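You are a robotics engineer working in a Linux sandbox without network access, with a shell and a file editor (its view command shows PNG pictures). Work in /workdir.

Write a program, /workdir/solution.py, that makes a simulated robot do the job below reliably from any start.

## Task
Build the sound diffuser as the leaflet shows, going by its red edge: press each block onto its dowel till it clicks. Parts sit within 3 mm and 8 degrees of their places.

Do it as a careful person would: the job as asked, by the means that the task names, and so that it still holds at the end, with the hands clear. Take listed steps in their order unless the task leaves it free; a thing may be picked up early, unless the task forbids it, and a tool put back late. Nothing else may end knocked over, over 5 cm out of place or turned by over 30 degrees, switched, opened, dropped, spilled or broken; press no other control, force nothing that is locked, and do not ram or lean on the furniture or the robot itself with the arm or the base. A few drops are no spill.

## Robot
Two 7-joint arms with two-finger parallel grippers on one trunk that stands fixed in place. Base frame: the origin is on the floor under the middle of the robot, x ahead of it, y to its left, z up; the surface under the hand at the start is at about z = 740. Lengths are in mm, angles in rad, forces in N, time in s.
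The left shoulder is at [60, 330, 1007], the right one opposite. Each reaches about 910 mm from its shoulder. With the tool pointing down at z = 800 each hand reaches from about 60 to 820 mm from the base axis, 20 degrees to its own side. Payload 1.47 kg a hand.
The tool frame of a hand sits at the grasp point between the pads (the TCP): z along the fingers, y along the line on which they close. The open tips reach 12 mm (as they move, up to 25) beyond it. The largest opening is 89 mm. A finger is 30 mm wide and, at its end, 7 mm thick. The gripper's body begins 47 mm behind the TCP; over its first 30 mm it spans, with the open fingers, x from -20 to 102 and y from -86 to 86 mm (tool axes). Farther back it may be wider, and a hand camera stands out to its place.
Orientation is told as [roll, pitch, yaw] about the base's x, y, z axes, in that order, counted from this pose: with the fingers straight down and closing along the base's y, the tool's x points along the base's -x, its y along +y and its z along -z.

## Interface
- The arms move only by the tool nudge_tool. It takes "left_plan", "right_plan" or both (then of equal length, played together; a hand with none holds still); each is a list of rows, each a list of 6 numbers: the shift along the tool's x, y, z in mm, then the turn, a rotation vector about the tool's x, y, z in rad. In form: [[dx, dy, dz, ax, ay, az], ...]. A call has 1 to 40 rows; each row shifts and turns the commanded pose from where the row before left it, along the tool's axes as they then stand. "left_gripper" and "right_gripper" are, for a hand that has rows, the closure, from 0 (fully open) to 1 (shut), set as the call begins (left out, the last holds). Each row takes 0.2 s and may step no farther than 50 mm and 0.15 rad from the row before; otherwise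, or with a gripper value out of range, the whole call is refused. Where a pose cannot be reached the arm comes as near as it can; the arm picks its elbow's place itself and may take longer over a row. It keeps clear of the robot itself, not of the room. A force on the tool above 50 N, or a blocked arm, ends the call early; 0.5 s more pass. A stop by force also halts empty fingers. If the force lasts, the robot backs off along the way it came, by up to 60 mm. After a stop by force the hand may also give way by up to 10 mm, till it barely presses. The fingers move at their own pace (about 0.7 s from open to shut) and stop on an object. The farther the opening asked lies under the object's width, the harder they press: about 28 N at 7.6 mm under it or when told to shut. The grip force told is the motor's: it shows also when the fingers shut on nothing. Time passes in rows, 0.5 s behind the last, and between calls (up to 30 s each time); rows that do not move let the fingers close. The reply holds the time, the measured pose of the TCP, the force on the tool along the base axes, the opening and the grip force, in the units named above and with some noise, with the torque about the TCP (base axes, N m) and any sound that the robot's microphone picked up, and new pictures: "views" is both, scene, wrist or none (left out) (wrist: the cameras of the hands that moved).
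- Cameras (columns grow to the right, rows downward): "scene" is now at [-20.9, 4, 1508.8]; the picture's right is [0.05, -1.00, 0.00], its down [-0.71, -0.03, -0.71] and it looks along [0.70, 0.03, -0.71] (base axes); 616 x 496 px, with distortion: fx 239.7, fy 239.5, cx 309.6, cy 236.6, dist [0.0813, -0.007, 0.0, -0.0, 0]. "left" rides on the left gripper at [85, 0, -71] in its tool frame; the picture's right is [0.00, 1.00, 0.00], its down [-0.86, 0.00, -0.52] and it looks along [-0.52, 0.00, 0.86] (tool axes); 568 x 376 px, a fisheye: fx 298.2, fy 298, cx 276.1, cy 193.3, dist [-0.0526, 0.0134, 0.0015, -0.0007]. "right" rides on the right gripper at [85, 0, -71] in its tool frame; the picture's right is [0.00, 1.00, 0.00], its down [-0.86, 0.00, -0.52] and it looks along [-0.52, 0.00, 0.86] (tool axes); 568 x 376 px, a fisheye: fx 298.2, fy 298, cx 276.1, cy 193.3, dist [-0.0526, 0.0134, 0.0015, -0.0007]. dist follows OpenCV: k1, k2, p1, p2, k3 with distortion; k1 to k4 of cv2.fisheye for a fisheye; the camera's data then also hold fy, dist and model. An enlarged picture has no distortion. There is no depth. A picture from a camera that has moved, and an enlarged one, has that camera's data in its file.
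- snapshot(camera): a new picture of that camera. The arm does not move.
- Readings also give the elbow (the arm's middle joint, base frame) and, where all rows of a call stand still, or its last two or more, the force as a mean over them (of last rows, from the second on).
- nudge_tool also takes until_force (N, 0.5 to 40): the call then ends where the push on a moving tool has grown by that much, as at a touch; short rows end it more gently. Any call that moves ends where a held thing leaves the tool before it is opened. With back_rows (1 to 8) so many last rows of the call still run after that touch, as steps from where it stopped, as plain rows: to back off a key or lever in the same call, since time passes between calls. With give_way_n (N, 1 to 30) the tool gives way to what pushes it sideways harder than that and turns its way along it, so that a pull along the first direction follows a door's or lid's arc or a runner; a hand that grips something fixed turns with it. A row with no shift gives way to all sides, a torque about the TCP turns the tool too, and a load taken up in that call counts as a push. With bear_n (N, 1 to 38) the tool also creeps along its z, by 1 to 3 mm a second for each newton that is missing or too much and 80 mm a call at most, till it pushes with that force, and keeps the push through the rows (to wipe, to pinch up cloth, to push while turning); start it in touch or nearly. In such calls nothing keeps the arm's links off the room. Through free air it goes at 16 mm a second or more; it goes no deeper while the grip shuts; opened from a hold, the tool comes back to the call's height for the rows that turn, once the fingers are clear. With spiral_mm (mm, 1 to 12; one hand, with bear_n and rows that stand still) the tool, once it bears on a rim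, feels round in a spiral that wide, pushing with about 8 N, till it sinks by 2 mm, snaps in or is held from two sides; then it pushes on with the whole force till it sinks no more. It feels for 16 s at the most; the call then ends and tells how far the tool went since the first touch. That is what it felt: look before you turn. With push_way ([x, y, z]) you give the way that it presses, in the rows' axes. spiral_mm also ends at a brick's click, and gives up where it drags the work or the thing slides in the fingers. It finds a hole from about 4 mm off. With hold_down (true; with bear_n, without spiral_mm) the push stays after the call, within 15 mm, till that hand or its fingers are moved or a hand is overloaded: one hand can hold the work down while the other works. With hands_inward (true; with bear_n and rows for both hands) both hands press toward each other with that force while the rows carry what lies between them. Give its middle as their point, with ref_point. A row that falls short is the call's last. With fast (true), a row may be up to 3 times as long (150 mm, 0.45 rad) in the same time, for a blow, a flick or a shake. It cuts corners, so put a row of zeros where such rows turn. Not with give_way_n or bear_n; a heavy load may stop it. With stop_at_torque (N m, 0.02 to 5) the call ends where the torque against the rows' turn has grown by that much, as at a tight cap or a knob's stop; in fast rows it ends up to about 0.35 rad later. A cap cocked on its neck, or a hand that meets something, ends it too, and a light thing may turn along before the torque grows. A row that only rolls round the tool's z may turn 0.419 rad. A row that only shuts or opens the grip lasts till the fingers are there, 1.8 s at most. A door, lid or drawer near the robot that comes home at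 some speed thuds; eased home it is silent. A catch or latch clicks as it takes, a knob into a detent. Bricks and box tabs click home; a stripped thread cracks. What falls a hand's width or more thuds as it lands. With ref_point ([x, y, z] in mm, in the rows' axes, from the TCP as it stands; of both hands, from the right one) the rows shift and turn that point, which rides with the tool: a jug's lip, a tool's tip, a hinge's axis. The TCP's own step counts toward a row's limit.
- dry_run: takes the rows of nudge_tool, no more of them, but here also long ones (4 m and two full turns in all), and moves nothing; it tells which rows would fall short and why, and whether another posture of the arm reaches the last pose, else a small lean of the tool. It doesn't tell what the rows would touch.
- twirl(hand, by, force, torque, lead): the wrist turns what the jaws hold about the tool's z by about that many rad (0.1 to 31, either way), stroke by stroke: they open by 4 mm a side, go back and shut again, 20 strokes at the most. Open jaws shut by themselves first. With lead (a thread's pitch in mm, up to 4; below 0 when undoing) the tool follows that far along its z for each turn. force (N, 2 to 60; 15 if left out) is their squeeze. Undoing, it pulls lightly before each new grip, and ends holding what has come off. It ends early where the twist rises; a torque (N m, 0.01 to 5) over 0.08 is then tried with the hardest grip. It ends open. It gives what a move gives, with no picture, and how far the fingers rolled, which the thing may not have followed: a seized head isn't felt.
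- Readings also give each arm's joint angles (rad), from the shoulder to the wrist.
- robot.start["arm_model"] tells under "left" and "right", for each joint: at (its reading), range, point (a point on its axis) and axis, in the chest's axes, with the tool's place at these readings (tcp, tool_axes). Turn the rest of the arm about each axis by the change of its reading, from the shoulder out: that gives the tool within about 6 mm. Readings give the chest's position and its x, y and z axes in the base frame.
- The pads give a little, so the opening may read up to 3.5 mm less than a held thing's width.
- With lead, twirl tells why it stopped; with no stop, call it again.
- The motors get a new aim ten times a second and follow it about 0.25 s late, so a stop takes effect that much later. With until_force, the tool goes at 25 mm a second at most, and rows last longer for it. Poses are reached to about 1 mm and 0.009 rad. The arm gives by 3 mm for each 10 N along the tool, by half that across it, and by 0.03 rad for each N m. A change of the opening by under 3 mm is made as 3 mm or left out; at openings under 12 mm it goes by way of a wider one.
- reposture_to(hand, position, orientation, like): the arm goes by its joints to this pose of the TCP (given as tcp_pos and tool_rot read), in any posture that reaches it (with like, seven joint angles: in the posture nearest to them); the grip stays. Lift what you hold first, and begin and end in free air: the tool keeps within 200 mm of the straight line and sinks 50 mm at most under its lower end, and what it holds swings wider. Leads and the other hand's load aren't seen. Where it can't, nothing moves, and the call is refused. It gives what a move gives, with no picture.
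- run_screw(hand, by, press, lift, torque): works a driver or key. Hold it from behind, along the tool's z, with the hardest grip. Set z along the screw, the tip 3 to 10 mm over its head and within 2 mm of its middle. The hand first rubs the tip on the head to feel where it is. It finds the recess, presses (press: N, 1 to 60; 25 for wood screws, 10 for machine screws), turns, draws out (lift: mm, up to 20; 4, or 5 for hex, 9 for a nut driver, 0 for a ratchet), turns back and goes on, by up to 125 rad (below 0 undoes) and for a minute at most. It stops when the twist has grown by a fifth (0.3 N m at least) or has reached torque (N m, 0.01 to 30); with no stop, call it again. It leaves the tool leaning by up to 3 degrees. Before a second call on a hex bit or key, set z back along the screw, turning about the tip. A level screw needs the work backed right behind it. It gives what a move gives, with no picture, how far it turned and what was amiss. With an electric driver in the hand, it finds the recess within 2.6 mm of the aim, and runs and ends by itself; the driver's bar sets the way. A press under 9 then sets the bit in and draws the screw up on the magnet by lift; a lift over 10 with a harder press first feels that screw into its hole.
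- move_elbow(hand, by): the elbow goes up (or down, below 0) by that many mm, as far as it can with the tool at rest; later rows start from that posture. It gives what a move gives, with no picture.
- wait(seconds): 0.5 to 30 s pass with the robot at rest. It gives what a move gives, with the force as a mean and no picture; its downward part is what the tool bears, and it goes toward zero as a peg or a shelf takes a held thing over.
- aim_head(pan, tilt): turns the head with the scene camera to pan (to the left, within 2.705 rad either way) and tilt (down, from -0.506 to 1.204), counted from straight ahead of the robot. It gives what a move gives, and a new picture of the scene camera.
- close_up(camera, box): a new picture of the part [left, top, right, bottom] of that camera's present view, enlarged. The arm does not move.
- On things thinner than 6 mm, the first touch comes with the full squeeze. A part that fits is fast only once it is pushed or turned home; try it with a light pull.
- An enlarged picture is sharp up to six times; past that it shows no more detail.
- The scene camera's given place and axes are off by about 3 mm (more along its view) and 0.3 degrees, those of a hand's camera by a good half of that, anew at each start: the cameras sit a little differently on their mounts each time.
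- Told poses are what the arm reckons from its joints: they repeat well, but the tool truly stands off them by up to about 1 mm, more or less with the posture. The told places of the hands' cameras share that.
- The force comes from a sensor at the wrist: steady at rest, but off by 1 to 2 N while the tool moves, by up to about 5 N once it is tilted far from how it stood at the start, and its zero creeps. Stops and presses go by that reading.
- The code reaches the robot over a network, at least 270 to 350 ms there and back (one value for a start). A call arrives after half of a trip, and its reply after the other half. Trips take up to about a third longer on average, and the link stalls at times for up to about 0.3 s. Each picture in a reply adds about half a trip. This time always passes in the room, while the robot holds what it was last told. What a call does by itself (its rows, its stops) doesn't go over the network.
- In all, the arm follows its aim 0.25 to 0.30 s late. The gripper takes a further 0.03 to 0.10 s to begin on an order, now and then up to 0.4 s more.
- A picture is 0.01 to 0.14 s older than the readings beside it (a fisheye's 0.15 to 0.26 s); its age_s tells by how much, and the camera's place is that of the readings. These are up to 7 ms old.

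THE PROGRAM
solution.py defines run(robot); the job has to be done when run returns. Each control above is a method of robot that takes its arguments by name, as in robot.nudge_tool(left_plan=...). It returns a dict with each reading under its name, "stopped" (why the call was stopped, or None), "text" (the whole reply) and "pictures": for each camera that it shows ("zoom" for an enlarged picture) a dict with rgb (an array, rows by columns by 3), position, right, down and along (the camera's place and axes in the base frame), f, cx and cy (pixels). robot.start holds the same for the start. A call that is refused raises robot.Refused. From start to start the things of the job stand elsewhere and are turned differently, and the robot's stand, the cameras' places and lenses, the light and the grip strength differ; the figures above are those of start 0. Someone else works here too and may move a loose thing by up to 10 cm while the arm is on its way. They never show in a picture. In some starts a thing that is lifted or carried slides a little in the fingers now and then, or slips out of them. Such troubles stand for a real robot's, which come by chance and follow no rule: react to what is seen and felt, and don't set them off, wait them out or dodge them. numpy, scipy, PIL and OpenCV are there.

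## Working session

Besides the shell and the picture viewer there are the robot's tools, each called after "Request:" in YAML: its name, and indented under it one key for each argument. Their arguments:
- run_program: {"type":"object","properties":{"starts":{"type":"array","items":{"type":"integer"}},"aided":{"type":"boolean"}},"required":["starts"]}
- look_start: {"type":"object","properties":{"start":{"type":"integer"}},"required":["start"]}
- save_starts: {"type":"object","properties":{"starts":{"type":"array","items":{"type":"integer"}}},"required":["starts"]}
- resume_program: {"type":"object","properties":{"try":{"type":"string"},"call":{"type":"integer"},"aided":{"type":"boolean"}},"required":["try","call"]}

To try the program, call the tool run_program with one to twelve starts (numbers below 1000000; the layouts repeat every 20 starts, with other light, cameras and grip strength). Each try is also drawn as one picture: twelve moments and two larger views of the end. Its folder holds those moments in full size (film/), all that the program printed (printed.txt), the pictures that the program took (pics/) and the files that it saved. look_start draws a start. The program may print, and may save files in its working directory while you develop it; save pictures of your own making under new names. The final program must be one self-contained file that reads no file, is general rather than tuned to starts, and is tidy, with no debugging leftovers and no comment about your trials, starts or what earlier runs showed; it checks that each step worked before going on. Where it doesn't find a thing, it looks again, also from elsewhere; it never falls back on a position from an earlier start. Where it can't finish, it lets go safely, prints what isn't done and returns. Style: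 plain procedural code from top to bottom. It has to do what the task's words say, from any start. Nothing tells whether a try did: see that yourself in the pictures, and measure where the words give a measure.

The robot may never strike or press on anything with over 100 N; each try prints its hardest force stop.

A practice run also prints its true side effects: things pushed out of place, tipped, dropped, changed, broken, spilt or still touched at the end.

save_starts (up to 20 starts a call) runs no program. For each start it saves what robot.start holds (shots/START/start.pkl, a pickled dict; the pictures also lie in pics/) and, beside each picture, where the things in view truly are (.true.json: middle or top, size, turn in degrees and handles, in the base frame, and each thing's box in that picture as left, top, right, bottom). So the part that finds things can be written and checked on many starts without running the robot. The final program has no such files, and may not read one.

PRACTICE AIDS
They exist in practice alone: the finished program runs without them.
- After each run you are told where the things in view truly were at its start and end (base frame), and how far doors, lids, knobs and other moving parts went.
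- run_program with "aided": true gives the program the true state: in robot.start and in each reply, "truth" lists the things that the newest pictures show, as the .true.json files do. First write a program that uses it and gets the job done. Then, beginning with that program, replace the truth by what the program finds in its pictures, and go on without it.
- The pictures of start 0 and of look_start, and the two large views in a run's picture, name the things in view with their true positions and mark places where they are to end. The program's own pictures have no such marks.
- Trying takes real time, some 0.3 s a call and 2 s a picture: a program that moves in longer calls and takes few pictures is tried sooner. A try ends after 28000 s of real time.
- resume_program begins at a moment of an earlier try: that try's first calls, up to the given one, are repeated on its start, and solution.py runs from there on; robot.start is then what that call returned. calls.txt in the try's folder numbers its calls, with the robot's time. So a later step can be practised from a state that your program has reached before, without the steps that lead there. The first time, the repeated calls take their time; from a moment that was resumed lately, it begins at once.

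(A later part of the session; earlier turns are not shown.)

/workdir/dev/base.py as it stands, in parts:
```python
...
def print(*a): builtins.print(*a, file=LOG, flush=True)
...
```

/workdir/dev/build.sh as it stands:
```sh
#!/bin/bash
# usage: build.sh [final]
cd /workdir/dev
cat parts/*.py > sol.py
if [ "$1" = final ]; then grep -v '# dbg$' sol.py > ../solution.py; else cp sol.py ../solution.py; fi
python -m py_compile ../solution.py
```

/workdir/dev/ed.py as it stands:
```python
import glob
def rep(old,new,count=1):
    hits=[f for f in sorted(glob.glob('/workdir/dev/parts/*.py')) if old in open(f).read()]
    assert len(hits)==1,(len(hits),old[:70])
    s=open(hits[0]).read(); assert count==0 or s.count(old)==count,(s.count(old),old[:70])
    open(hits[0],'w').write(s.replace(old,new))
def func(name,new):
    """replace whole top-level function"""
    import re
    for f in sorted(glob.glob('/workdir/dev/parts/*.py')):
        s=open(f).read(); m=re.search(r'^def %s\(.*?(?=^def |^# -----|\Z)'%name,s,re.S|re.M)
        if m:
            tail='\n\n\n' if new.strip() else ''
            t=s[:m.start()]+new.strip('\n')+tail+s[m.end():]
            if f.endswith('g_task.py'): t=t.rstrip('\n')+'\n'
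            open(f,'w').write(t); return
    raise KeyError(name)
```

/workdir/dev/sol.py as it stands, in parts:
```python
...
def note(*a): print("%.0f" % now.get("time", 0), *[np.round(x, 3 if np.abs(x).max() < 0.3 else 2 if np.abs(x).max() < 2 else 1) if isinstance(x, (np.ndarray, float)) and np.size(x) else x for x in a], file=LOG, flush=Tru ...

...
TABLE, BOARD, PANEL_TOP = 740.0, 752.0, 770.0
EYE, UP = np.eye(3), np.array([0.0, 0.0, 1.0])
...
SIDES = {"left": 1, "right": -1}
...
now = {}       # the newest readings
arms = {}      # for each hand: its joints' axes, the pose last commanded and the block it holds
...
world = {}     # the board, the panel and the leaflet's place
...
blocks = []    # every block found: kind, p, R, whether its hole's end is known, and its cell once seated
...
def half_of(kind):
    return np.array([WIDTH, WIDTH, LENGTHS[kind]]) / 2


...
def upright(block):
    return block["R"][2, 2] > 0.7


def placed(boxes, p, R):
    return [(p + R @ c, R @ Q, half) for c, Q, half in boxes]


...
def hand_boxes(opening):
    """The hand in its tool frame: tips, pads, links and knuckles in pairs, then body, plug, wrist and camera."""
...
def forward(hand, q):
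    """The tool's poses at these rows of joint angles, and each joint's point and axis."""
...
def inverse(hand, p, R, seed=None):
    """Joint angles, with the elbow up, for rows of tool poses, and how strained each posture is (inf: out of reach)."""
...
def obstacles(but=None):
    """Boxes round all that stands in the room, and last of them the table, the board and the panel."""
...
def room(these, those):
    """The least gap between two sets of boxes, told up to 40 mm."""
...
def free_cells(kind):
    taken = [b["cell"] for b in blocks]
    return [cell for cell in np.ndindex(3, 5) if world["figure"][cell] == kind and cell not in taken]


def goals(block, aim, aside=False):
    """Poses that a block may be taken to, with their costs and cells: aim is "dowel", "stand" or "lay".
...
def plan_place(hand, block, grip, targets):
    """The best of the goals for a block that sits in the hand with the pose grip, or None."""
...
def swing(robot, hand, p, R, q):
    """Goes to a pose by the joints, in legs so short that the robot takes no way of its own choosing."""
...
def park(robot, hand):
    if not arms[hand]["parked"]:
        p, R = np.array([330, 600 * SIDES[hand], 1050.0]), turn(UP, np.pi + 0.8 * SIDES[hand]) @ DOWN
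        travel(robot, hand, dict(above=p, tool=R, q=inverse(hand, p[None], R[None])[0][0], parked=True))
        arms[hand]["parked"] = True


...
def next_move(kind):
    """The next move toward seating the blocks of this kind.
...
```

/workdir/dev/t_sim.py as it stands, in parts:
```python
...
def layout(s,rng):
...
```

View /workdir/dev/m.png

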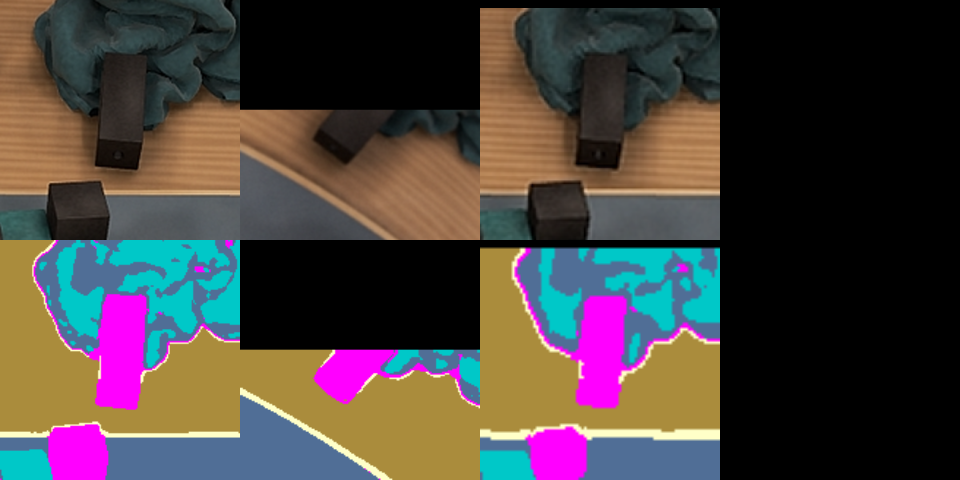

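```bash
cd /workdir/dev; cat > e1.py <<'E'
from ed import *
func('way_room','''
def along_way(hand, postures):
    """The tool's poses in small steps along the way through these postures."""
    q = np.vstack([np.linspace(a, b, int(np.abs(a - b).max() / 0.04) + 2) for a, b in zip(postures, postures[1:])])
    return forward(hand, q)[:2]


def way_room(hand, p, R, wanted):
    """The least room that the hand and its load have at these poses; it is told only till it falls under the wanted."""
    arm, least = arms[hand], np.inf
    boxes, others = hand_boxes(arm["opening"]), obstacles(arm.get("block"))
    if arm["grip"]:
        boxes.append((*arm["grip"], half_of(arm["block"]["kind"])))
    for i in np.argsort(np.arange(len(p)) % 5, kind="stable"):
        least = min(least, room(placed(boxes, p[i], R[i]), others))
        if least < wanted:
            break
    return least
''')
func('raised','''
def raised(hand, q, by):
    """A stop above this posture, where the shoulder has lifted the whole arm by that angle."""
    q = q - by * np.eye(7)[1]
    p, R = forward(hand, q[None])[:2]
    return [(p[0], R[0], q)] if by else []


def drawn_in(hand, q):
    """Stops nearer to the robot than this posture, at the same height."""
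    p, R = forward(hand, q[None])[:2]
    places = p - np.outer([140, 280], EYE[0])
    postures, strain = inverse(hand, places, np.array([R[0], R[0]]), q)
    return [[(place, R[0], posture)] for place, posture, cost in zip(places, postures, strain) if cost < np.inf and place[0] > 400]


def plan_way(hand, goal):
    """The stops on a way to the goal that has room. A block is carried low, above all near the board's far edge."""
    here, grip, ways = np.array(now[hand + "_joint angles"]), arms[hand]["grip"], []
    for first in (0, 0.06, 0.12, 0.25, 0.45):
        for via, last in itertools.product([[]] + (drawn_in(hand, here - first * np.eye(7)[1]) if grip else []), (0, 0.06, 0.12, 0.25, 0.45)):
            stops = raised(hand, here, first) + via + raised(hand, goal["q"], last) + [(goal["above"], goal["tool"], goal["q"])]
            p, R = along_way(hand, [here] + [stop[2] for stop in stops])
            cost = first + last + 0.1 * len(stops)
            if grip:
                x, _, z = (p + R @ grip[0]).T
                cost += np.sum(((z - TABLE) / 200) ** 3 * (1 + 4 * (x > world["board"][0][0]))) / 20
            ways.append((cost, stops, p, R))
    ways.sort(key=lambda way: way[0])
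    wanted = min(18, way_room(hand, p[[0, -1]], R[[0, -1]], -np.inf) - 2)
    for less in (0, 6, 12, 25, np.inf):
        for cost, stops, p, R in ways:
            if way_room(hand, p, R, wanted - less) >= wanted - less:
                note("   travel", hand, goal["above"], "stops", len(stops), "room", float(wanted - less), "peak %.0f" % p[:, 2].max())  # dbg
                return stops
''')
func('travel','''
def travel(robot, hand, goal):
    """Parks the other arm and takes this one to the goal."""
    if not goal.get("parked"):
        park(robot, "left" if hand == "right" else "right")
    arms[hand]["parked"] = False
    for stop in plan_way(hand, goal):
        swing(robot, hand, *stop)
''')
E
python e1.py; ./build.sh; cat > t_way.py <<'E'
from t_sim import *
import sol
np.set_printoptions(suppress=True,precision=0,linewidth=200)
def old_way(hand,goal):
    here=np.array(now[hand+'_joint angles']); ways=[]
    for first,last in ((0,0),(.12,0),(0,.12),(.25,0),(0,.25),(.12,.12),(.25,.25),(.45,.45)):
        stops=raised(hand,here,first)+raised(hand,goal['q'],last)+[(goal['above'],goal['tool'],goal['q'])]
        p,R=along_way(hand,[here]+[s[2] for s in stops]); least=way_room(hand,p,R,-99); ways.append((least,stops))
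        if least>min(18,way_room(hand,p[[0,-1]],R[[0,-1]],-99)-2): break
    return max(ways[::-1],key=lambda w:w[0])[1]
rows=[]
for s in map(int,sys.argv[1:]):
    rng=np.random.default_rng(s); w,B=layout(s,rng); world.update(w); blocks[:]=B
    for kind in range(4):
        while free_cells(kind):
            m=next_move(kind); b=m['block']; h=m['hand']
            if not (upright(b) or b['known'] or m['aside']): b['known']=True; continue
            pl=plan_place(h,b,m['grip'],goals(b,m['aim'],m['aside']))
            now[h+'_joint angles']=m['q']; arms[h].update(grip=m['grip'],block=b,opening=38); r=[b['p'][0]]
            for f in (old_way,plan_way):
                t0=time.time(); st_=f(h,pl); p,R=along_way(h,[m['q']]+[x[2] for x in st_]); c=p+R@m['grip'][0]
                r+=[c[:,2].max()-BOARD,np.r_[c[c[:,0]>700,2],BOARD].max()-BOARD,len(p),way_room(h,p,R,-99),10*(time.time()-t0)]
            rows.append(r); arms[h].update(grip=None,block=None)
            b.update(p=pl['p'],R=pl['R'],cell=pl['cell'],urgent=False)
            for g in SIDES: arms[g]['parked']=g!=h
rows=np.array(rows); far=rows[:,0]>700
print('cols: x | old peak, far peak, samples, room, cpu*10 | new ...')
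for name,r in (('far',rows[far]),('near',rows[~far])): print(name,len(r),'mean',r.mean(0),'max',r.max(0),'min room',r[:,[4,9]].min(0))
E
export OMP_NUM_THREADS=1; (python t_way.py 0 6 > s1.txt 2>&1 &); timeout 500 python t_way.py 4 12 19; sleep 5; cat s1.txt
```

```text
0    travel left [624. -11. 864.] stops 1 room 18.0 peak 865
0    travel left [624. -89. 864.] stops 1 room 18.0 peak 866
0    travel right [586. -50. 864.] stops 1 room 12.3 peak 864
0    travel right [664. -50. 889.] stops 1 room 18.0 peak 889
0    travel right [416.  18. 856.] stops 2 room 18.0 peak 915
0    travel right [624.  28. 889.] stops 1 room 18.0 peak 889
0    travel left [422. -11. 860.] stops 2 room 18.0 peak 1090
0    travel left [586. -11. 898.] stops 1 room 12.0 peak 898
0    travel right [356.   0. 833.] stops 2 room 18.0 peak 850
0    travel right [423. -12. 846.] stops 1 room 18.0 peak 846
0    travel right [ 586. -128.  889.] stops 1 room 18.0 peak 889
0    travel left [664.  28. 923.] stops 2 room 12.0 peak 924
0    travel right [427.   6. 885.] stops 3 room 12.0 peak 1011
0    travel right [664. -89. 923.] stops 2 room 12.0 peak 928
0    travel right [343.   0. 838.] stops 2 room 16.7 peak 913
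0    travel right [423. -12. 871.] stops 1 room 18.0 peak 871
0    travel right [586.  28. 923.] stops 2 room 12.0 peak 927
0    travel left [334.   0. 838.] stops 2 room 13.5 peak 914
0    travel left [423.  12. 871.] stops 1 room 18.0 peak 871
0    travel left [ 622. -128.  948.] stops 1 room 12.0 peak 948
0    travel left [661. -11. 973.] stops 2 room 12.0 peak 1014
0    travel right [ 661. -128.  973.] stops 2 room 12.0 peak 1011
0    travel right [423. -12. 896.] stops 4 room 18.0 peak 1006
0    travel right [624. -50. 998.] stops 2 room 12.0 peak 998
0    travel left [354.  -1. 833.] stops 2 room 18.0 peak 866
0    travel left [423.  12. 896.] stops 1 room 18.0 peak 896
0    travel left [586. -89. 998.] stops 2 room 12.0 peak 998
0    travel left [658.   5. 864.] stops 2 room 18.0 peak 878
0    travel right [615. -29. 864.] stops 2 room 18.0 peak 888
0    travel left [417. 330. 884.] stops 2 room 18.0 peak 902
0    travel left [580.  14. 864.] stops 1 room 18.0 peak 864
0    travel left [423. -11. 860.] stops 4 room 18.0 peak 987
0    travel left [690. -37. 889.] stops 2 room 18.0 peak 897
0    travel left [424.  12. 846.] stops 2 room 18.0 peak 899
0    travel left [623.  48. 889.] stops 1 room 18.0 peak 889
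0    travel left [424.  12. 846.] stops 3 room 18.0 peak 872
0    travel left [576. -25. 889.] stops 1 room 18.0 peak 889
0    travel right [357.   0. 833.] stops 2 room 17.0 peak 850
0    travel right [417. -13. 846.] stops 3 room 18.0 peak 950
0    travel right [541.  18. 898.] stops 2 room 12.0 peak 898
0    travel left [662.  44. 923.] stops 1 room 12.0 peak 938
0    travel right [696.  -1. 948.] stops 2 room 12.0 peak 950
0    travel right [537. -21. 923.] stops 2 room 12.0 peak 957
0    travel left [ 430. -110.  833.] stops 3 room 18.0 peak 961
0    travel left [425.  14. 876.] stops 3 room 18.0 peak 930
0    travel left [545.  56. 923.] stops 3 room 12.0 peak 957
0    travel right [651. -33. 973.] stops 1 room 12.0 peak 973
0    travel right [417. -13. 896.] stops 3 room 18.0 peak 1008
0    travel right [619.  10. 998.] stops 2 room 12.0 peak 1002
0    travel left [417.  13. 838.] stops 3 room 18.0 peak 1030
0    travel left [698.  40. 973.] stops 2 room 12.0 peak 1039
0    travel left [ 414. -110.  833.] stops 4 room 18.0 peak 978
0    travel left [417.  13. 896.] stops 2 room 18.0 peak 923
0    travel left [584.  52. 998.] stops 2 room 12.0 peak 998
0    travel left [622.  -8. 864.] stops 1 room 18.0 peak 864
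0    travel left [622. -86. 864.] stops 2 room 18.0 peak 880
0    travel right [584. -47. 864.] stops 1 room 18.0 peak 864
0    travel left [422.  12. 846.] stops 2 room 18.0 peak 849
0    travel left [659. -47. 889.] stops 1 room 18.0 peak 889
0    travel right [402.   0. 833.] stops 2 room 18.0 peak 910
0    travel right [415.  18. 856.] stops 1 room 18.0 peak 856
0    travel right [622.  31. 889.] stops 1 room 18.0 peak 889
0    travel right [415.   0. 838.] stops 1 room 12.4 peak 884
0    travel right [415.  18. 856.] stops 1 room 18.0 peak 856
0    travel right [584.  -8. 898.] stops 1 room 12.0 peak 898
0    travel right [361.  -4. 837.] stops 1 room 18.0 peak 883
0    travel right [422. -12. 846.] stops 1 room 18.0 peak 846
0    travel right [ 584. -125.  889.] stops 1 room 18.0 peak 889
0    travel right [659.  31. 923.] stops 2 room 12.0 peak 965
0    travel left [659. -86. 923.] stops 2 room 12.0 peak 959
0    travel right [415.  15. 878.] stops 4 room 18.0 peak 981
0    travel right [584.  31. 923.] stops 2 room 12.0 peak 927
0    travel left [375.  12. 833.] stops 4 room 18.0 peak 930
0    travel left [422.  12. 871.] stops 1 room 18.0 peak 871
0    travel left [ 620. -125.  948.] stops 1 room 12.0 peak 948
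0    travel right [662.  -8. 973.] stops 2 room 12.0 peak 1014
0    travel right [426.   6. 910.] stops 2 room 18.0 peak 1135
0    travel right [ 662. -125.  973.] stops 2 room 12.0 peak 1011
0    travel left [422.  12. 896.] stops 3 room 12.0 peak 1006
0    travel left [620. -47. 998.] stops 2 room 12.0 peak 998
0    travel right [368.  -7. 832.] stops 4 room 12.8 peak 943
0    travel right [422. -12. 896.] stops 1 room 18.0 peak 896
0    travel right [584. -86. 998.] stops 2 room 12.0 peak 1033
cols: x | old peak, far peak, samples, room, cpu*10 | new ...
far 16 mean [760. 250. 249.  60.  23.   1. 186. 138.  70.  22.   1.] max [821. 399. 399. 126.  40.   2. 326. 195. 139.  40.   1.] min room [14. 14.]
near 67 mean [504. 151.  28.  47.  21.   0. 135.  11.  51.  21.   1.] max [695. 293. 291. 128.  40.   1. 304. 212. 141.  40.   1.] min room [12. 12.]
0    travel right [624. -11. 864.] stops 1 room 18.0 peak 864
0    travel left [624. -89. 864.] stops 1 room 18.0 peak 864
0    travel left [586. -50. 864.] stops 1 room 18.0 peak 864
0    travel left [419.  12. 846.] stops 1 room 18.0 peak 846
0    travel left [624.  28. 889.] stops 1 room 18.0 peak 889
0    travel right [418.  11. 860.] stops 3 room 18.0 peak 986
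0    travel right [664. -50. 889.] stops 2 room 18.0 peak 929
0    travel right [418.  11. 860.] stops 3 room 18.0 peak 986
0    travel right [586. -11. 898.] stops 1 room 12.0 peak 898
0    travel left [352.   0. 833.] stops 2 room 18.0 peak 850
0    travel left [419.  12. 846.] stops 1 room 18.0 peak 846
0    travel left [ 586. -128.  889.] stops 1 room 18.0 peak 891
0    travel right [420. -14. 876.] stops 3 room 18.0 peak 988
0    travel right [664. -89. 923.] stops 2 room 12.0 peak 929
0    travel right [422. -17. 852.] stops 3 room 18.0 peak 917
0    travel right [664.  26. 923.] stops 2 room 12.0 peak 927
0    travel left [350.  -1. 833.] stops 2 room 12.0 peak 910
0    travel left [419.  12. 871.] stops 1 room 18.0 peak 871
0    travel left [586.  28. 923.] stops 2 room 12.0 peak 924
0    travel left [343.   0. 842.] stops 2 room 14.8 peak 918
0    travel left [419.  12. 871.] stops 1 room 18.0 peak 871
0    travel left [ 622. -128.  948.] stops 1 room 12.0 peak 948
0    travel left [661. -11. 973.] stops 2 room 12.0 peak 1014
0    travel right [419. -12. 857.] stops 3 room 18.0 peak 917
0    travel right [ 664. -128.  973.] stops 2 room 12.0 peak 973
0    travel left [314. -22. 832.] stops 2 room 18.0 peak 867
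0    travel left [419.  12. 896.] stops 1 room 18.0 peak 896
0    travel left [622. -50. 998.] stops 2 room 12.0 peak 998
0    travel right [421. -16. 898.] stops 3 room 18.0 peak 1007
0    travel right [586. -89. 998.] stops 2 room 12.0 peak 1033
0    travel left [635.  -7. 864.] stops 2 room 18.0 peak 875
0    travel left [583. -26. 864.] stops 1 room 18.0 peak 864
0    travel right [564.  26. 864.] stops 2 room 18.0 peak 878
0    travel right [654. -59. 889.] stops 1 room 18.0 peak 889
0    travel right [362. -12. 846.] stops 4 room 18.0 peak 893
0    travel right [616.  45. 889.] stops 1 room 18.0 peak 891
0    travel right [356.   0. 833.] stops 1 room 18.0 peak 845
0    travel right [362. -12. 846.] stops 1 room 18.0 peak 846
0    travel right [548.  -9. 889.] stops 1 room 18.0 peak 889
0    travel left [342.   0. 833.] stops 2 room 18.0 peak 850
0    travel left [362.  12. 846.] stops 1 room 18.0 peak 846
0    travel left [529.  43. 898.] stops 2 room 12.0 peak 898
0    travel left [651.  29. 923.] stops 2 room 12.0 peak 923
0    travel right [670. -23. 948.] stops 2 room 12.0 peak 948
0    travel right [363.  13. 878.] stops 2 room 18.0 peak 921
0    travel right [512.   7. 923.] stops 2 room 12.0 peak 924
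0    travel left [ 387. -110.  833.] stops 3 room 18.0 peak 916
0    travel left [362.  12. 871.] stops 3 room 18.0 peak 918
0    travel left [545.  78. 923.] stops 3 room 12.0 peak 956
0    travel left [684.  13. 973.] stops 2 room 12.0 peak 973
0    travel right [617. -44. 973.] stops 2 room 12.0 peak 973
0    travel right [363.  13. 903.] stops 4 room 18.0 peak 1019
0    travel right [600.  10. 998.] stops 2 room 12.0 peak 998
0    travel left [365.  16. 898.] stops 3 room 18.0 peak 1075
0    travel left [581.  62. 998.] stops 2 room 12.0 peak 998
cols: x | old peak, far peak, samples, room, cpu*10 | new ...
far 13 mean [760. 244. 244.  67.  24.   1. 161. 125.  84.  20.   1.] max [815. 406. 406. 126.  40.   2. 280. 175. 149.  40.   1.] min room [14. 12.]
near 42 mean [479. 144.  23.  44.  22.   0. 128.   5.  46.  21.   1.] max [688. 266. 215.  91.  40.   1. 224. 117.  91.  34.   1.] min room [13. 12.]
```

```bash
cd /workdir/dev; wc -l parts/*.py; cat parts/a_head.py
```

```text
  115 parts/a_head.py
  152 parts/b_pics.py
  286 parts/c_find.py
  236 parts/d_plan.py
  176 parts/e_move.py
  199 parts/f_look.py
  293 parts/g_task.py
 1457 total
"""Builds the sound diffuser: reads the leaflet, stands the blocks hole down, presses each onto its dowel.

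Lengths are in mm, angles in rad. A pose is a place p and a rotation matrix R. A box is (p, R, half sizes).
A block's own z runs from its hole to its top; the panel's own y runs away from its red edge.
"""
import itertools
import re

import cv2
import numpy as np
from scipy import ndimage
from scipy.spatial.transform import Rotation
import pickle, time  # dbg
LOG = open("log.txt", "w") if __name__ != "sol" else None  # dbg
np.set_printoptions(suppress=True)  # dbg
def note(*a): print("%.0f" % now.get("time", 0), *[np.round(x, 3 if np.abs(x).max() < 0.3 else 2 if np.abs(x).max() < 2 else 1) if isinstance(x, (np.ndarray, float)) and np.size(x) else x for x in a], file=LOG, flush=True)  # dbg

# Colours; the first four are also the kinds of block, in the order of the leaflet's steps.
CREAM, ORANGE, TEAL, BLACK, WOOD, MAT, RED, UNSEEN = range(8)
NAMES = ["short", "low", "high", "tall"]
LENGTHS = [30.0, 55.0, 80.0, 105.0]
COUNTS = [3, 4, 4, 4]
WIDTH, PITCH, DOWEL = 38.0, 39.0, 9.0
TABLE, BOARD, PANEL_TOP = 740.0, 752.0, 770.0
EYE, UP = np.eye(3), np.array([0.0, 0.0, 1.0])
DOWN = np.diag([-1.0, 1.0, -1.0])
CAMERA = np.array([85.0, 0.0, -71.0])
SIDES = {"left": 1, "right": -1}
# The panel's plate and red stripe as (middle, half sizes, colour), from the middle of its top face.
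PANEL_PARTS = [(np.array([0, 0, -9.0]), np.array([107, 77.5, 9.0]), WOOD),
               (np.array([0, -67.25, 0.0]), np.array([100.55, 7.55, 0.01]), RED)]
MIDDLE_ROW = 8.5
BOARD_HALF = np.array([150.0, 370.0, 6.0])

now = {}       # the newest readings
arms = {}      # for each hand: its joints' axes, the pose last commanded and the block it holds
casts = {}     # for each camera: how warm it shows the mat
world = {}     # the board, the panel and the leaflet's place
sounds = []    # every snap and pop heard
misses = []    # the tool poses at which the fingers failed to take a block
blocks = []    # every block found: kind, p, R, whether its hole's end is known, and its cell once seated


class Trouble(Exception):
    """A step did not go as expected; the work goes on after a fresh look at the table."""


# ---------------------------------------------------------------- geometry

def turn(axis, angle=1.0):
    return Rotation.from_rotvec(np.multiply.outer(angle, np.asarray(axis, float))).as_matrix()


def turn_vector(R):
    return Rotation.from_matrix(R).as_rotvec()


def unit(v):
    return v / (np.linalg.norm(v, axis=-1, keepdims=True) + 1e-12)


def half_of(kind):
    return np.array([WIDTH, WIDTH, LENGTHS[kind]]) / 2


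def box_of(block):
    return block["p"], block["R"], half_of(block["kind"])


def upright(block):
    return block["R"][2, 2] > 0.7


def placed(boxes, p, R):
    return [(p + R @ c, R @ Q, half) for c, Q, half in boxes]


def gaps(these, those):
    """The widest gap along any separating axis between each of these boxes and each of those."""
    a, A, ha = (np.array(x)[:, None] for x in zip(*these))
    b, B, hb = (np.array(x)[None] for x in zip(*those))
    A, B = np.broadcast_arrays(A.swapaxes(-1, -2), B.swapaxes(-1, -2))
    crossed = np.cross(A[:, :, :, None], B[:, :, None]).reshape(*A.shape[:2], 9, 3)
    axes = unit(np.concatenate([A, B, crossed + 1e-6 * A[:, :, :1]], axis=2))
    reach = sum((np.abs(axes @ M.swapaxes(-1, -2)) * h[:, :, None]).sum(-1) for M, h in ((A, ha), (B, hb)))
    return (np.abs((axes * (a - b)[:, :, None]).sum(-1)) - reach).max(-1)


def screened(eye, points, boxes):
    """Which of the points are hidden from the eye by one of the boxes."""
    hidden = np.zeros(len(points), bool)
    for p, R, half in boxes:
        start, way = (eye - p) @ R, (points - eye) @ R + 1e-9
        a, b = (-half - start) / way, (half - start) / way
        enter, leave = np.minimum(a, b).max(1), np.maximum(a, b).min(1)
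        hidden |= (enter < leave) & (enter > 0) & (enter < 0.995)
    return hidden


def tip_of(opening):
    """How far the finger tips reach beyond the TCP."""
    return np.sqrt(55 ** 2 - (opening / 2 - 9) ** 2) - 30


def hand_boxes(opening):
    """The hand in its tool frame: tips, pads, links and knuckles in pairs, then body, plug, wrist and camera."""
    y, z = opening / 2, tip_of(opening)
    pairs = [(15, y, y + 7, z - 9, z), (16, y, y + 14, z - 38, z - 8), (17, y - 2, y + 20, z - 54, z - 36),
             (12, y, 57 + 0.7 * y, -85, z - 52)]
    spans = [(-x, x, s * y0, s * y1, z0, z1) for x, y0, y1, z0, z1 in pairs for s in (1, -1)]
    spans += [(-22, 22, -51, 51, -80, -46), (-38, 38, -51, 51, -230, -70), (-59, -30, -28, 28, -122, -78),
              (-70, 70, -70, 70, -310, -205), (37, 95, -14, 14, -132, -88), (71, 111, -23, 23, -101, -60)]
    return [(s.mean(1), EYE, np.ptp(s, axis=1) / 2) for s in np.array(spans, float).reshape(-1, 3, 2)]
```

```bash
cd /workdir/dev; cat parts/c_find.py
```

```text
# ---------------------------------------------------------------- finding things

def ground(xs, ys, z):
    x, y = np.meshgrid(xs, ys, indexing="ij")
    return np.stack([x, y, np.full(x.shape, float(z))], -1)


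def patches(mask, bridge=1):
    """The patches of a mask as arrays of (column, row), the largest first; gaps narrower than bridge don't part them."""
    numbers = cv2.connectedComponents(cv2.dilate(mask.astype(np.uint8), np.ones((bridge, bridge), np.uint8)))[1] * mask
    sizes = np.bincount(numbers.ravel())[1:]
    return [np.argwhere(numbers == n + 1)[:, ::-1] for n in np.argsort(-sizes)[:8]]


def long_box(spots):
    """The middle, direction, length and width of the smallest rectangle round these spots."""
    middle, size, angle = cv2.minAreaRect(spots.astype(np.float32))
    return np.array(middle), np.radians(angle + 90 * (size[0] < size[1])), max(size), min(size)


def seen_on_level(pics, colour, z):
    """A map of the level z in steps of 2 mm: where most pictures show this colour, and each step's place."""
    places = ground(np.arange(250, 950, 2.0), np.arange(-650, 650, 2.0), z)
    seen = np.array([colours_at(pic, project(pic, places)) for pic in pics])
    mask = (seen == colour).sum(0) * 2 >= np.maximum((seen != UNSEEN).sum(0), 1)
    return cv2.medianBlur(mask.astype(np.uint8), 3), places


def find_board(pics):
    """The box of the work board, by its mat."""
    mask, places = seen_on_level(pics, MAT, BOARD)
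    share = cv2.blur(mask.astype(np.float32), (int(BOARD_HALF[1]) - 9, int(BOARD_HALF[0]) - 9))
    if share.max() < 0.3:
        return None
    return places[share > share.max() - 0.002].mean(0) - BOARD_HALF[2] * UP, EYE, BOARD_HALF


def find_panel(pics, parts=PANEL_PARTS):
    """The panel's pose, by its red stripe and then by its edges."""
    best = (None, None, 0.4)
    mask, places = seen_on_level(pics, RED, PANEL_TOP)
    for patch in patches(mask > 0, 30):
        middle, angle, length, width = long_box(places[patch[:, 1], patch[:, 0], :2])
        if 150 < length < 230 and width < 35:
            for R in turn(UP, [angle, angle + np.pi]):
                p = np.r_[middle, PANEL_TOP] - R @ PANEL_PARTS[1][0]
                best = max(best, fit(pics, parts, p, R, [], [10, 10, 0, 0, 0, 0.1], (12, 7, 4, 2)), key=lambda f: f[2])
    return None if best[0] is None else best[:2]


def fixtures():
    """The boxes of the table, the board and the panel."""
    p, R = world["panel"]
    return [(np.array([650, 0, TABLE - 50]), EYE, np.array([600, 900, 50])), world["board"],
            (p + R @ PANEL_PARTS[0][0], R, PANEL_PARTS[0][1])]


def inside_board(p):
    """How far a place lies within the board's edge."""
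    middle, _, half = world["board"]
    return (half - np.abs(p - middle))[..., :2].min(-1)


def resting(kind, place, floor, yaw, lying):
    """The pose of a block that stands or lies at this place; lying, its own z points along the yaw."""
    R = turn(UP, yaw) @ (turn(EYE[1], np.pi / 2) if lying else EYE)
    return np.r_[place, floor + (WIDTH if lying else LENGTHS[kind]) / 2], R


def search_area(step):
    middle, _, half = world["board"]
    return np.arange(250, middle[0] + half[0] + 25, step), middle[1] + np.arange(-half[1] - 120, half[1] + 120, step)


def guesses(pics, kinds):
    """Rough poses of blocks that stand or lie flat, from where all the pictures agree on a block's colour."""
    step, levels = 3.0, np.arange(BOARD + 4, BOARD + 105, 10.0)
    xs, ys = search_area(step)
    seen = np.array([[colours_at(pic, project(pic, ground(xs, ys, z))) for z in levels] for pic in pics], np.uint8)
    views, against = np.maximum((seen != UNSEEN).sum(0), 2), ((seen >= WOOD) & (seen != UNSEEN)).sum(0)
    u, v = np.meshgrid(*[np.arange(-20, 21) * step] * 2, indexing="ij")
    found = []
    for kind, lying in itertools.product(kinds, (False, True)):
        length, height = (LENGTHS[kind], WIDTH) if lying else (WIDTH, LENGTHS[kind])
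        shaded = 1.3 * (seen == WOOD).sum(0) if kind == CREAM else 0
        votes = (((seen == kind).sum(0) - 1.5 * against + shaded) / views)[levels < BOARD + height - 2].mean(0).astype(np.float32)
        yaws, scores = np.arange(0, np.pi if lying else np.pi / 2, np.pi / 18), []
        for yaw in yaws:
            a, b = np.abs(u * np.cos(yaw) + v * np.sin(yaw)) - length / 2, np.abs(v * np.cos(yaw) - u * np.sin(yaw)) - WIDTH / 2
            body, ring = np.clip(0.5 - np.maximum(a, b) / step, 0, 1), np.abs(np.maximum(a, b) - 7) < 4
            scores.append(cv2.filter2D(votes, -1, body / body.sum()) - 0.3 * cv2.filter2D(np.maximum(votes, 0), -1, ring / ring.sum()))
        best, turned = np.max(scores, 0), np.argmax(scores, 0)
        for _ in range(COUNTS[kind] + 4):
            i, j = np.unravel_index(best.argmax(), best.shape)
            if best[i, j] < 0.05:
                break
            within = inside_board(np.array([xs[i], ys[j], 0]))
            for floor in [BOARD] * int(within > -20) + [TABLE] * int(within < 0):
                found.append((kind, *resting(kind, [xs[i], ys[j]], floor, yaws[turned[i, j]], lying)))
            cv2.circle(best, (int(j), int(i)), int(26 / step), -1.0, -1)
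    return found


def lit_part(box, kind):
    """The part of a block that surely shows its colour: of a cream one only the top, as its shaded sides look like wood."""
    p, R, half = box
    top = EYE[np.abs(R[2]).argmax()] * (kind == CREAM)
    return p + R @ (top * np.sign(R[2]) * half), R, half * (1 - top)


def strays(pics, kind, solids):
    """Rough poses in any turn and at any height, for a block that has fallen onto other things."""
    step = 5.0
    places = np.stack([ground(*search_area(step), z) for z in np.arange(TABLE + 3, TABLE + 200, step)], 2)
    seen = np.array([colours_at(pic, project(pic, places)) for pic in pics], np.uint8)
    likely = ((seen == kind).sum(0) > 1) & (places[..., 2] < TABLE + 330 - np.linalg.norm(places - world["panel"][0], axis=-1).clip(0, 240))
    free = np.array([~screened(pic["position"], places[likely], solids) for pic in pics]) & (seen[:, likely] != UNSEEN)
    votes = np.full(likely.shape, -1.0)
    votes[likely] = (free * np.where(seen[:, likely] == kind, 1, -1)).sum(0) / np.maximum(free.sum(0), 3)
    dense, turns = ndimage.uniform_filter(np.maximum(votes, 0), 5), Rotation.random(400, random_state=0).as_matrix()
    lattice, found = np.array(list(itertools.product(np.linspace(-0.85, 0.85, 4), repeat=3))), []
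    for _ in range(3):
        if dense.max() < 0.15:
            break
        away = np.linalg.norm(places - places.reshape(-1, 3)[dense.argmax()], axis=-1)
        middles, poses = np.argwhere(away < 20 + LENGTHS[kind] / 5), []
        for R in turns:
            p, _, half = lit_part((np.zeros(3), R, half_of(kind)), kind)
            spots = middles[:, None] + (p + (lattice * half) @ R.T) / step
            scores = ndimage.map_coordinates(votes, np.moveaxis(spots, -1, 0), order=0, cval=-1).mean(-1)
            poses.append((scores.max(), places[tuple(middles[scores.argmax()])], R))
        found += [pose[1:] for pose in sorted(poses, key=lambda pose: -pose[0])[:12] if pose[0] > 0.2]
        dense[away < 45] = 0
    return found


def footprint(pics, block):
    """The pixels that a block would fill in the pictures: their numbers, their colours and their areas at the block."""
    found, first = [], 0
    for pic in pics:
        lit = silhouette(pic, lit_part(box_of(block), block["kind"]))
        numbers = np.flatnonzero(silhouette(pic, box_of(block)) & ((pic["colours"] != WOOD) | lit))
        area = (np.linalg.norm(pic["position"] - block["p"]) / pic["f"]) ** 2
        found.append((first + numbers, pic["colours"].ravel()[numbers], np.full(len(numbers), area)))
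        first += pic["colours"].size
    return [np.concatenate(part) for part in zip(*found)]


def cover(pixels, kind, taken=None):
    """The shares of a footprint that show the kind's colour and that show the ground, where not yet taken, and its area."""
    numbers, colours, areas = pixels
    counts = np.bincount(colours if taken is None else np.where(taken[numbers], UNSEEN + 1, colours), areas, UNSEEN + 2)
    whole = counts.sum() - counts[UNSEEN] + 500
    return counts[kind] / whole, counts[WOOD:UNSEEN].sum() / whole, whole


def short_of(found):
    return [kind for kind in range(4) if sum(b["kind"] == kind for b in found) < COUNTS[kind]]


def fitted(pics, kind, p, R, others, flat, spans=(8, 5, 3)):
    """A loose block that is moved from this pose onto its edges; a flat one keeps its height and does not tilt."""
    doubt = [8, 8, 0, 0, 0, 0.2] if flat else [8, 8, 8, 0.3, 0.3, 0.3]
    p, R, share = fit(pics, block_parts(kind), p, R, [box_of(b) for b in others], doubt, spans)
    if R[2, 2] < -0.1:
        R = R @ turn(EYE[0], np.pi)
    block = dict(kind=kind, p=p, R=R, flat=flat, share=share, known=False, cell=None)
    return dict(block, pixels=footprint(pics, block))


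def pick(known, tried, taken):
    """Adds to the known blocks, one by one, the tried one that explains most of the pixels not yet taken.

    Returns the merit of all that it added, and the blocks."""
    found, taken, total = list(known), taken.copy(), 0.0
    while True:
        tried, merits = [b for b in tried if b["kind"] in short_of(found)], [0.0]
        for block in tried:
            own, bare, whole = cover(block["pixels"], block["kind"], taken)
            unusual = 0.06 * (block["kind"] == CREAM and not upright(block)) + 0.12 * (not block["flat"])
            fair = own > 0.3 and bare < 0.25 and block["share"] > (0.2 if block["flat"] else 0.5)
            merits.append((own - 2 * bare - unusual) * whole * (0.5 + block["share"]) * fair)
        if max(merits) <= 0:
            return total, found
        block = tried[int(np.argmax(merits)) - 1]
        found.append(block)
        taken[block["pixels"][0]], total = True, total + max(merits)
        tried = apart_from([block], tried)


def apart_from(these, tried):
    return [b for b, gap in zip(tried, gaps([*map(box_of, tried)], [*map(box_of, these)]).min(1)) if gap > -6] if these and tried else tried


def choose(pics, known, tried):
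    """The known blocks, and after them those of the tried ones that best explain the rest of the pictures.

    One box may pass for two blocks that touch, so the choice is tried again without each doubtful one."""
    taken, tried = np.zeros(sum(pic["colours"].size for pic in pics), bool), apart_from(known, tried)
    for block in known:
        numbers, colours, _ = footprint(pics, block)
        taken[numbers[(colours == block["kind"]) | (not block["cell"])]] = True
    merit, found = pick(known, tried, taken)
    for doubtful in [b for b in found[len(known):] if b["share"] < 0.7 or not b["flat"]]:
        rest = [b for b in tried if b["flat"] != doubtful["flat"] or np.linalg.norm(b["p"] - doubtful["p"]) > (5 if b["flat"] else 50)]
        other = pick(known, rest, taken)
        if other[0] > merit:
            (merit, found), tried = other, rest
    for block in found[len(known):]:
        others = [b for b in found if b is not block]
        block.update(fitted(pics, block["kind"], block["p"], block["R"], others, block["flat"], (4, 2.5, 2)))
    return found


def count_blocks(pics, seated):
    """The seated blocks and all loose ones that the pictures show. Once the work has begun, a poor fit may be a fallen block."""
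    tried = [fitted(pics, kind, p, R, seated, True) for kind, p, R in guesses(pics, short_of(seated))]
    sure = [b for b in choose(pics, seated, tried) if b["cell"] or b["share"] > (0.7 if blocks else 0.4)]
    solids = [box_of(b) for b in sure] + fixtures()
    for kind in short_of(sure):
        tried += [fitted(pics, kind, p, R, sure, False, (10, 7, 5, 3)) for p, R in strays(pics, kind, solids)]
    return choose(pics, sure, [b for b in tried if -6 < gaps([box_of(b)], solids).min() < DOWEL + 3])


def read_figure(pic):
    """The kinds of block in the leaflet's figure from above, by rows from the red edge and columns from the left."""
    row, column, dv, du = np.meshgrid(range(3), range(5), *[np.linspace(-0.33, 0.33, 5)] * 2, indexing="ij")
    high, best = row + dv + 1.0, (0.85, None)
    for patch in patches(pic["colours"] == RED, 3):
        middle, angle, length, width = long_box(patch)
        if length < 40 or length < 7 * width:
            continue
        along = np.array([np.cos(angle), np.sin(angle)]) * np.sign(np.cos(angle)) * length * PITCH / 201
        for squash, skew, taper in itertools.product(np.arange(0.6, 1.2, 0.03), np.arange(-0.4, 0.41, 0.04), (0, 0.015, 0.03)):
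            across = (column + du - 2) * (1 + taper * high) + skew * high
            spots = middle + np.multiply.outer(across, along) + np.multiply.outer(squash * high, along[::-1] * [1, -1])
            seen = colours_at(pic, spots).reshape(15, 25)
            light = shades(sample(pic["smooth"], spots.reshape(15, 25, 2)))[2]
            grey = (seen != ORANGE) & (seen != TEAL) & (seen != RED)
            if grey.any():
                seen = np.where(grey, np.where(light > np.percentile(light[grey], [15, 85]).mean(), CREAM, BLACK), seen)
            votes = (seen[:, :, None] == np.arange(4)).mean(1)
            if votes.max(1).mean() > best[0] and np.bincount(votes.argmax(1), minlength=4).tolist() == COUNTS:
                best = (votes.max(1).mean(), votes.argmax(1).reshape(3, 5))
    return best[1]


def find_leaflet(pic):
    """The leaflet's white sheet behind the board: its frame in the picture and a box round it, or None."""
    middle, _, half = world["board"]
    behind = (middle + [half[0] + 200, 0, 110], EYE, np.array([170, 600, 120]))
    warm, _, bright = shades(pic["smooth"])
    white = (pic["colours"] == CREAM) & silhouette(pic, behind) & (warm - casts["scene"] < 0.42) & (bright > 4.6)
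    found = patches(cv2.medianBlur(white.astype(np.uint8), 3) > 0, 5)
    if not found or np.ptp(found[0], axis=0).min() < 0.12 * pic["f"]:
        return None
    places = ground(np.arange(750, 1200, 4.0), np.arange(-600, 700, 4.0), TABLE).reshape(-1, 3)
    spots = project(pic, places)
    corners = [found[0][np.argmax(found[0] @ [side, 1.0])] for side in (-0.6, 0.6)]
    left, right = (places[np.argmin(np.linalg.norm(spots - corner, axis=1))] for corner in corners)
    R = turn(UP, np.arctan2(right[0] - left[0], left[1] - right[1])) @ turn(EYE[1], 0.12)
    box = ((left + right) / 2 + R @ [45, 0, 120], R, np.array([50, np.linalg.norm(left - right) / 2 + 15, 125]))
    return np.r_[found[0].min(0), found[0].max(0)], box


def hole_mark(pic, block, end, others):
    """How strongly the middle of an end face shows a lone spot, dark or glinting; None where the picture can't tell.

    A shadow doesn't count: in some direction a stroke of 10 mm fits into it."""
    p, R, half = box_of(block)
    middle = p + end * half[2] * R[:, 2]
    u, v = np.meshgrid(*[np.arange(-14, 14.1, 0.5)] * 2)
    points = middle + u[..., None] * R[:, 0] + v[..., None] * R[:, 1]
    spots, radius = project(pic, points), np.hypot(u, v)
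    free = (colours_at(pic, spots) != UNSEEN) & ~screened(pic["position"], points.reshape(-1, 3), others).reshape(u.shape)
    if unit(pic["position"] - middle) @ R[:, 2] * end < 0.4 or not free[radius < 7].all():
        return None
    face = cv2.GaussianBlur(sample(pic["rgb"], spots).astype(np.float32), (0, 0), 1)
    light = cv2.GaussianBlur(np.log(face.sum(-1) + 18), (0, 0), 1)
    strokes = [((np.abs(u * np.sin(a) - v * np.cos(a)) < 0.3) & (radius < 5.1)).astype(np.uint8) for a in np.arange(8) * np.pi / 8]
    filled, erased = ([cv2.morphologyEx(light, way, stroke) for stroke in strokes] for way in (cv2.MORPH_CLOSE, cv2.MORPH_OPEN))
    mark = cv2.GaussianBlur(np.min(filled, 0) - np.max(erased, 0), (0, 0), 3)
    cv2.imwrite("hole_%04d_%d_%03d.png" % (now.get("time", 0), block["kind"], 100 * max(mark[radius < 4].max() - np.median(mark[radius > 7]), 0)), sample(pic["rgb"], spots)[:, :, ::-1])  # dbg
    return mark[radius < 4].max() - np.median(mark[radius > 7])
```

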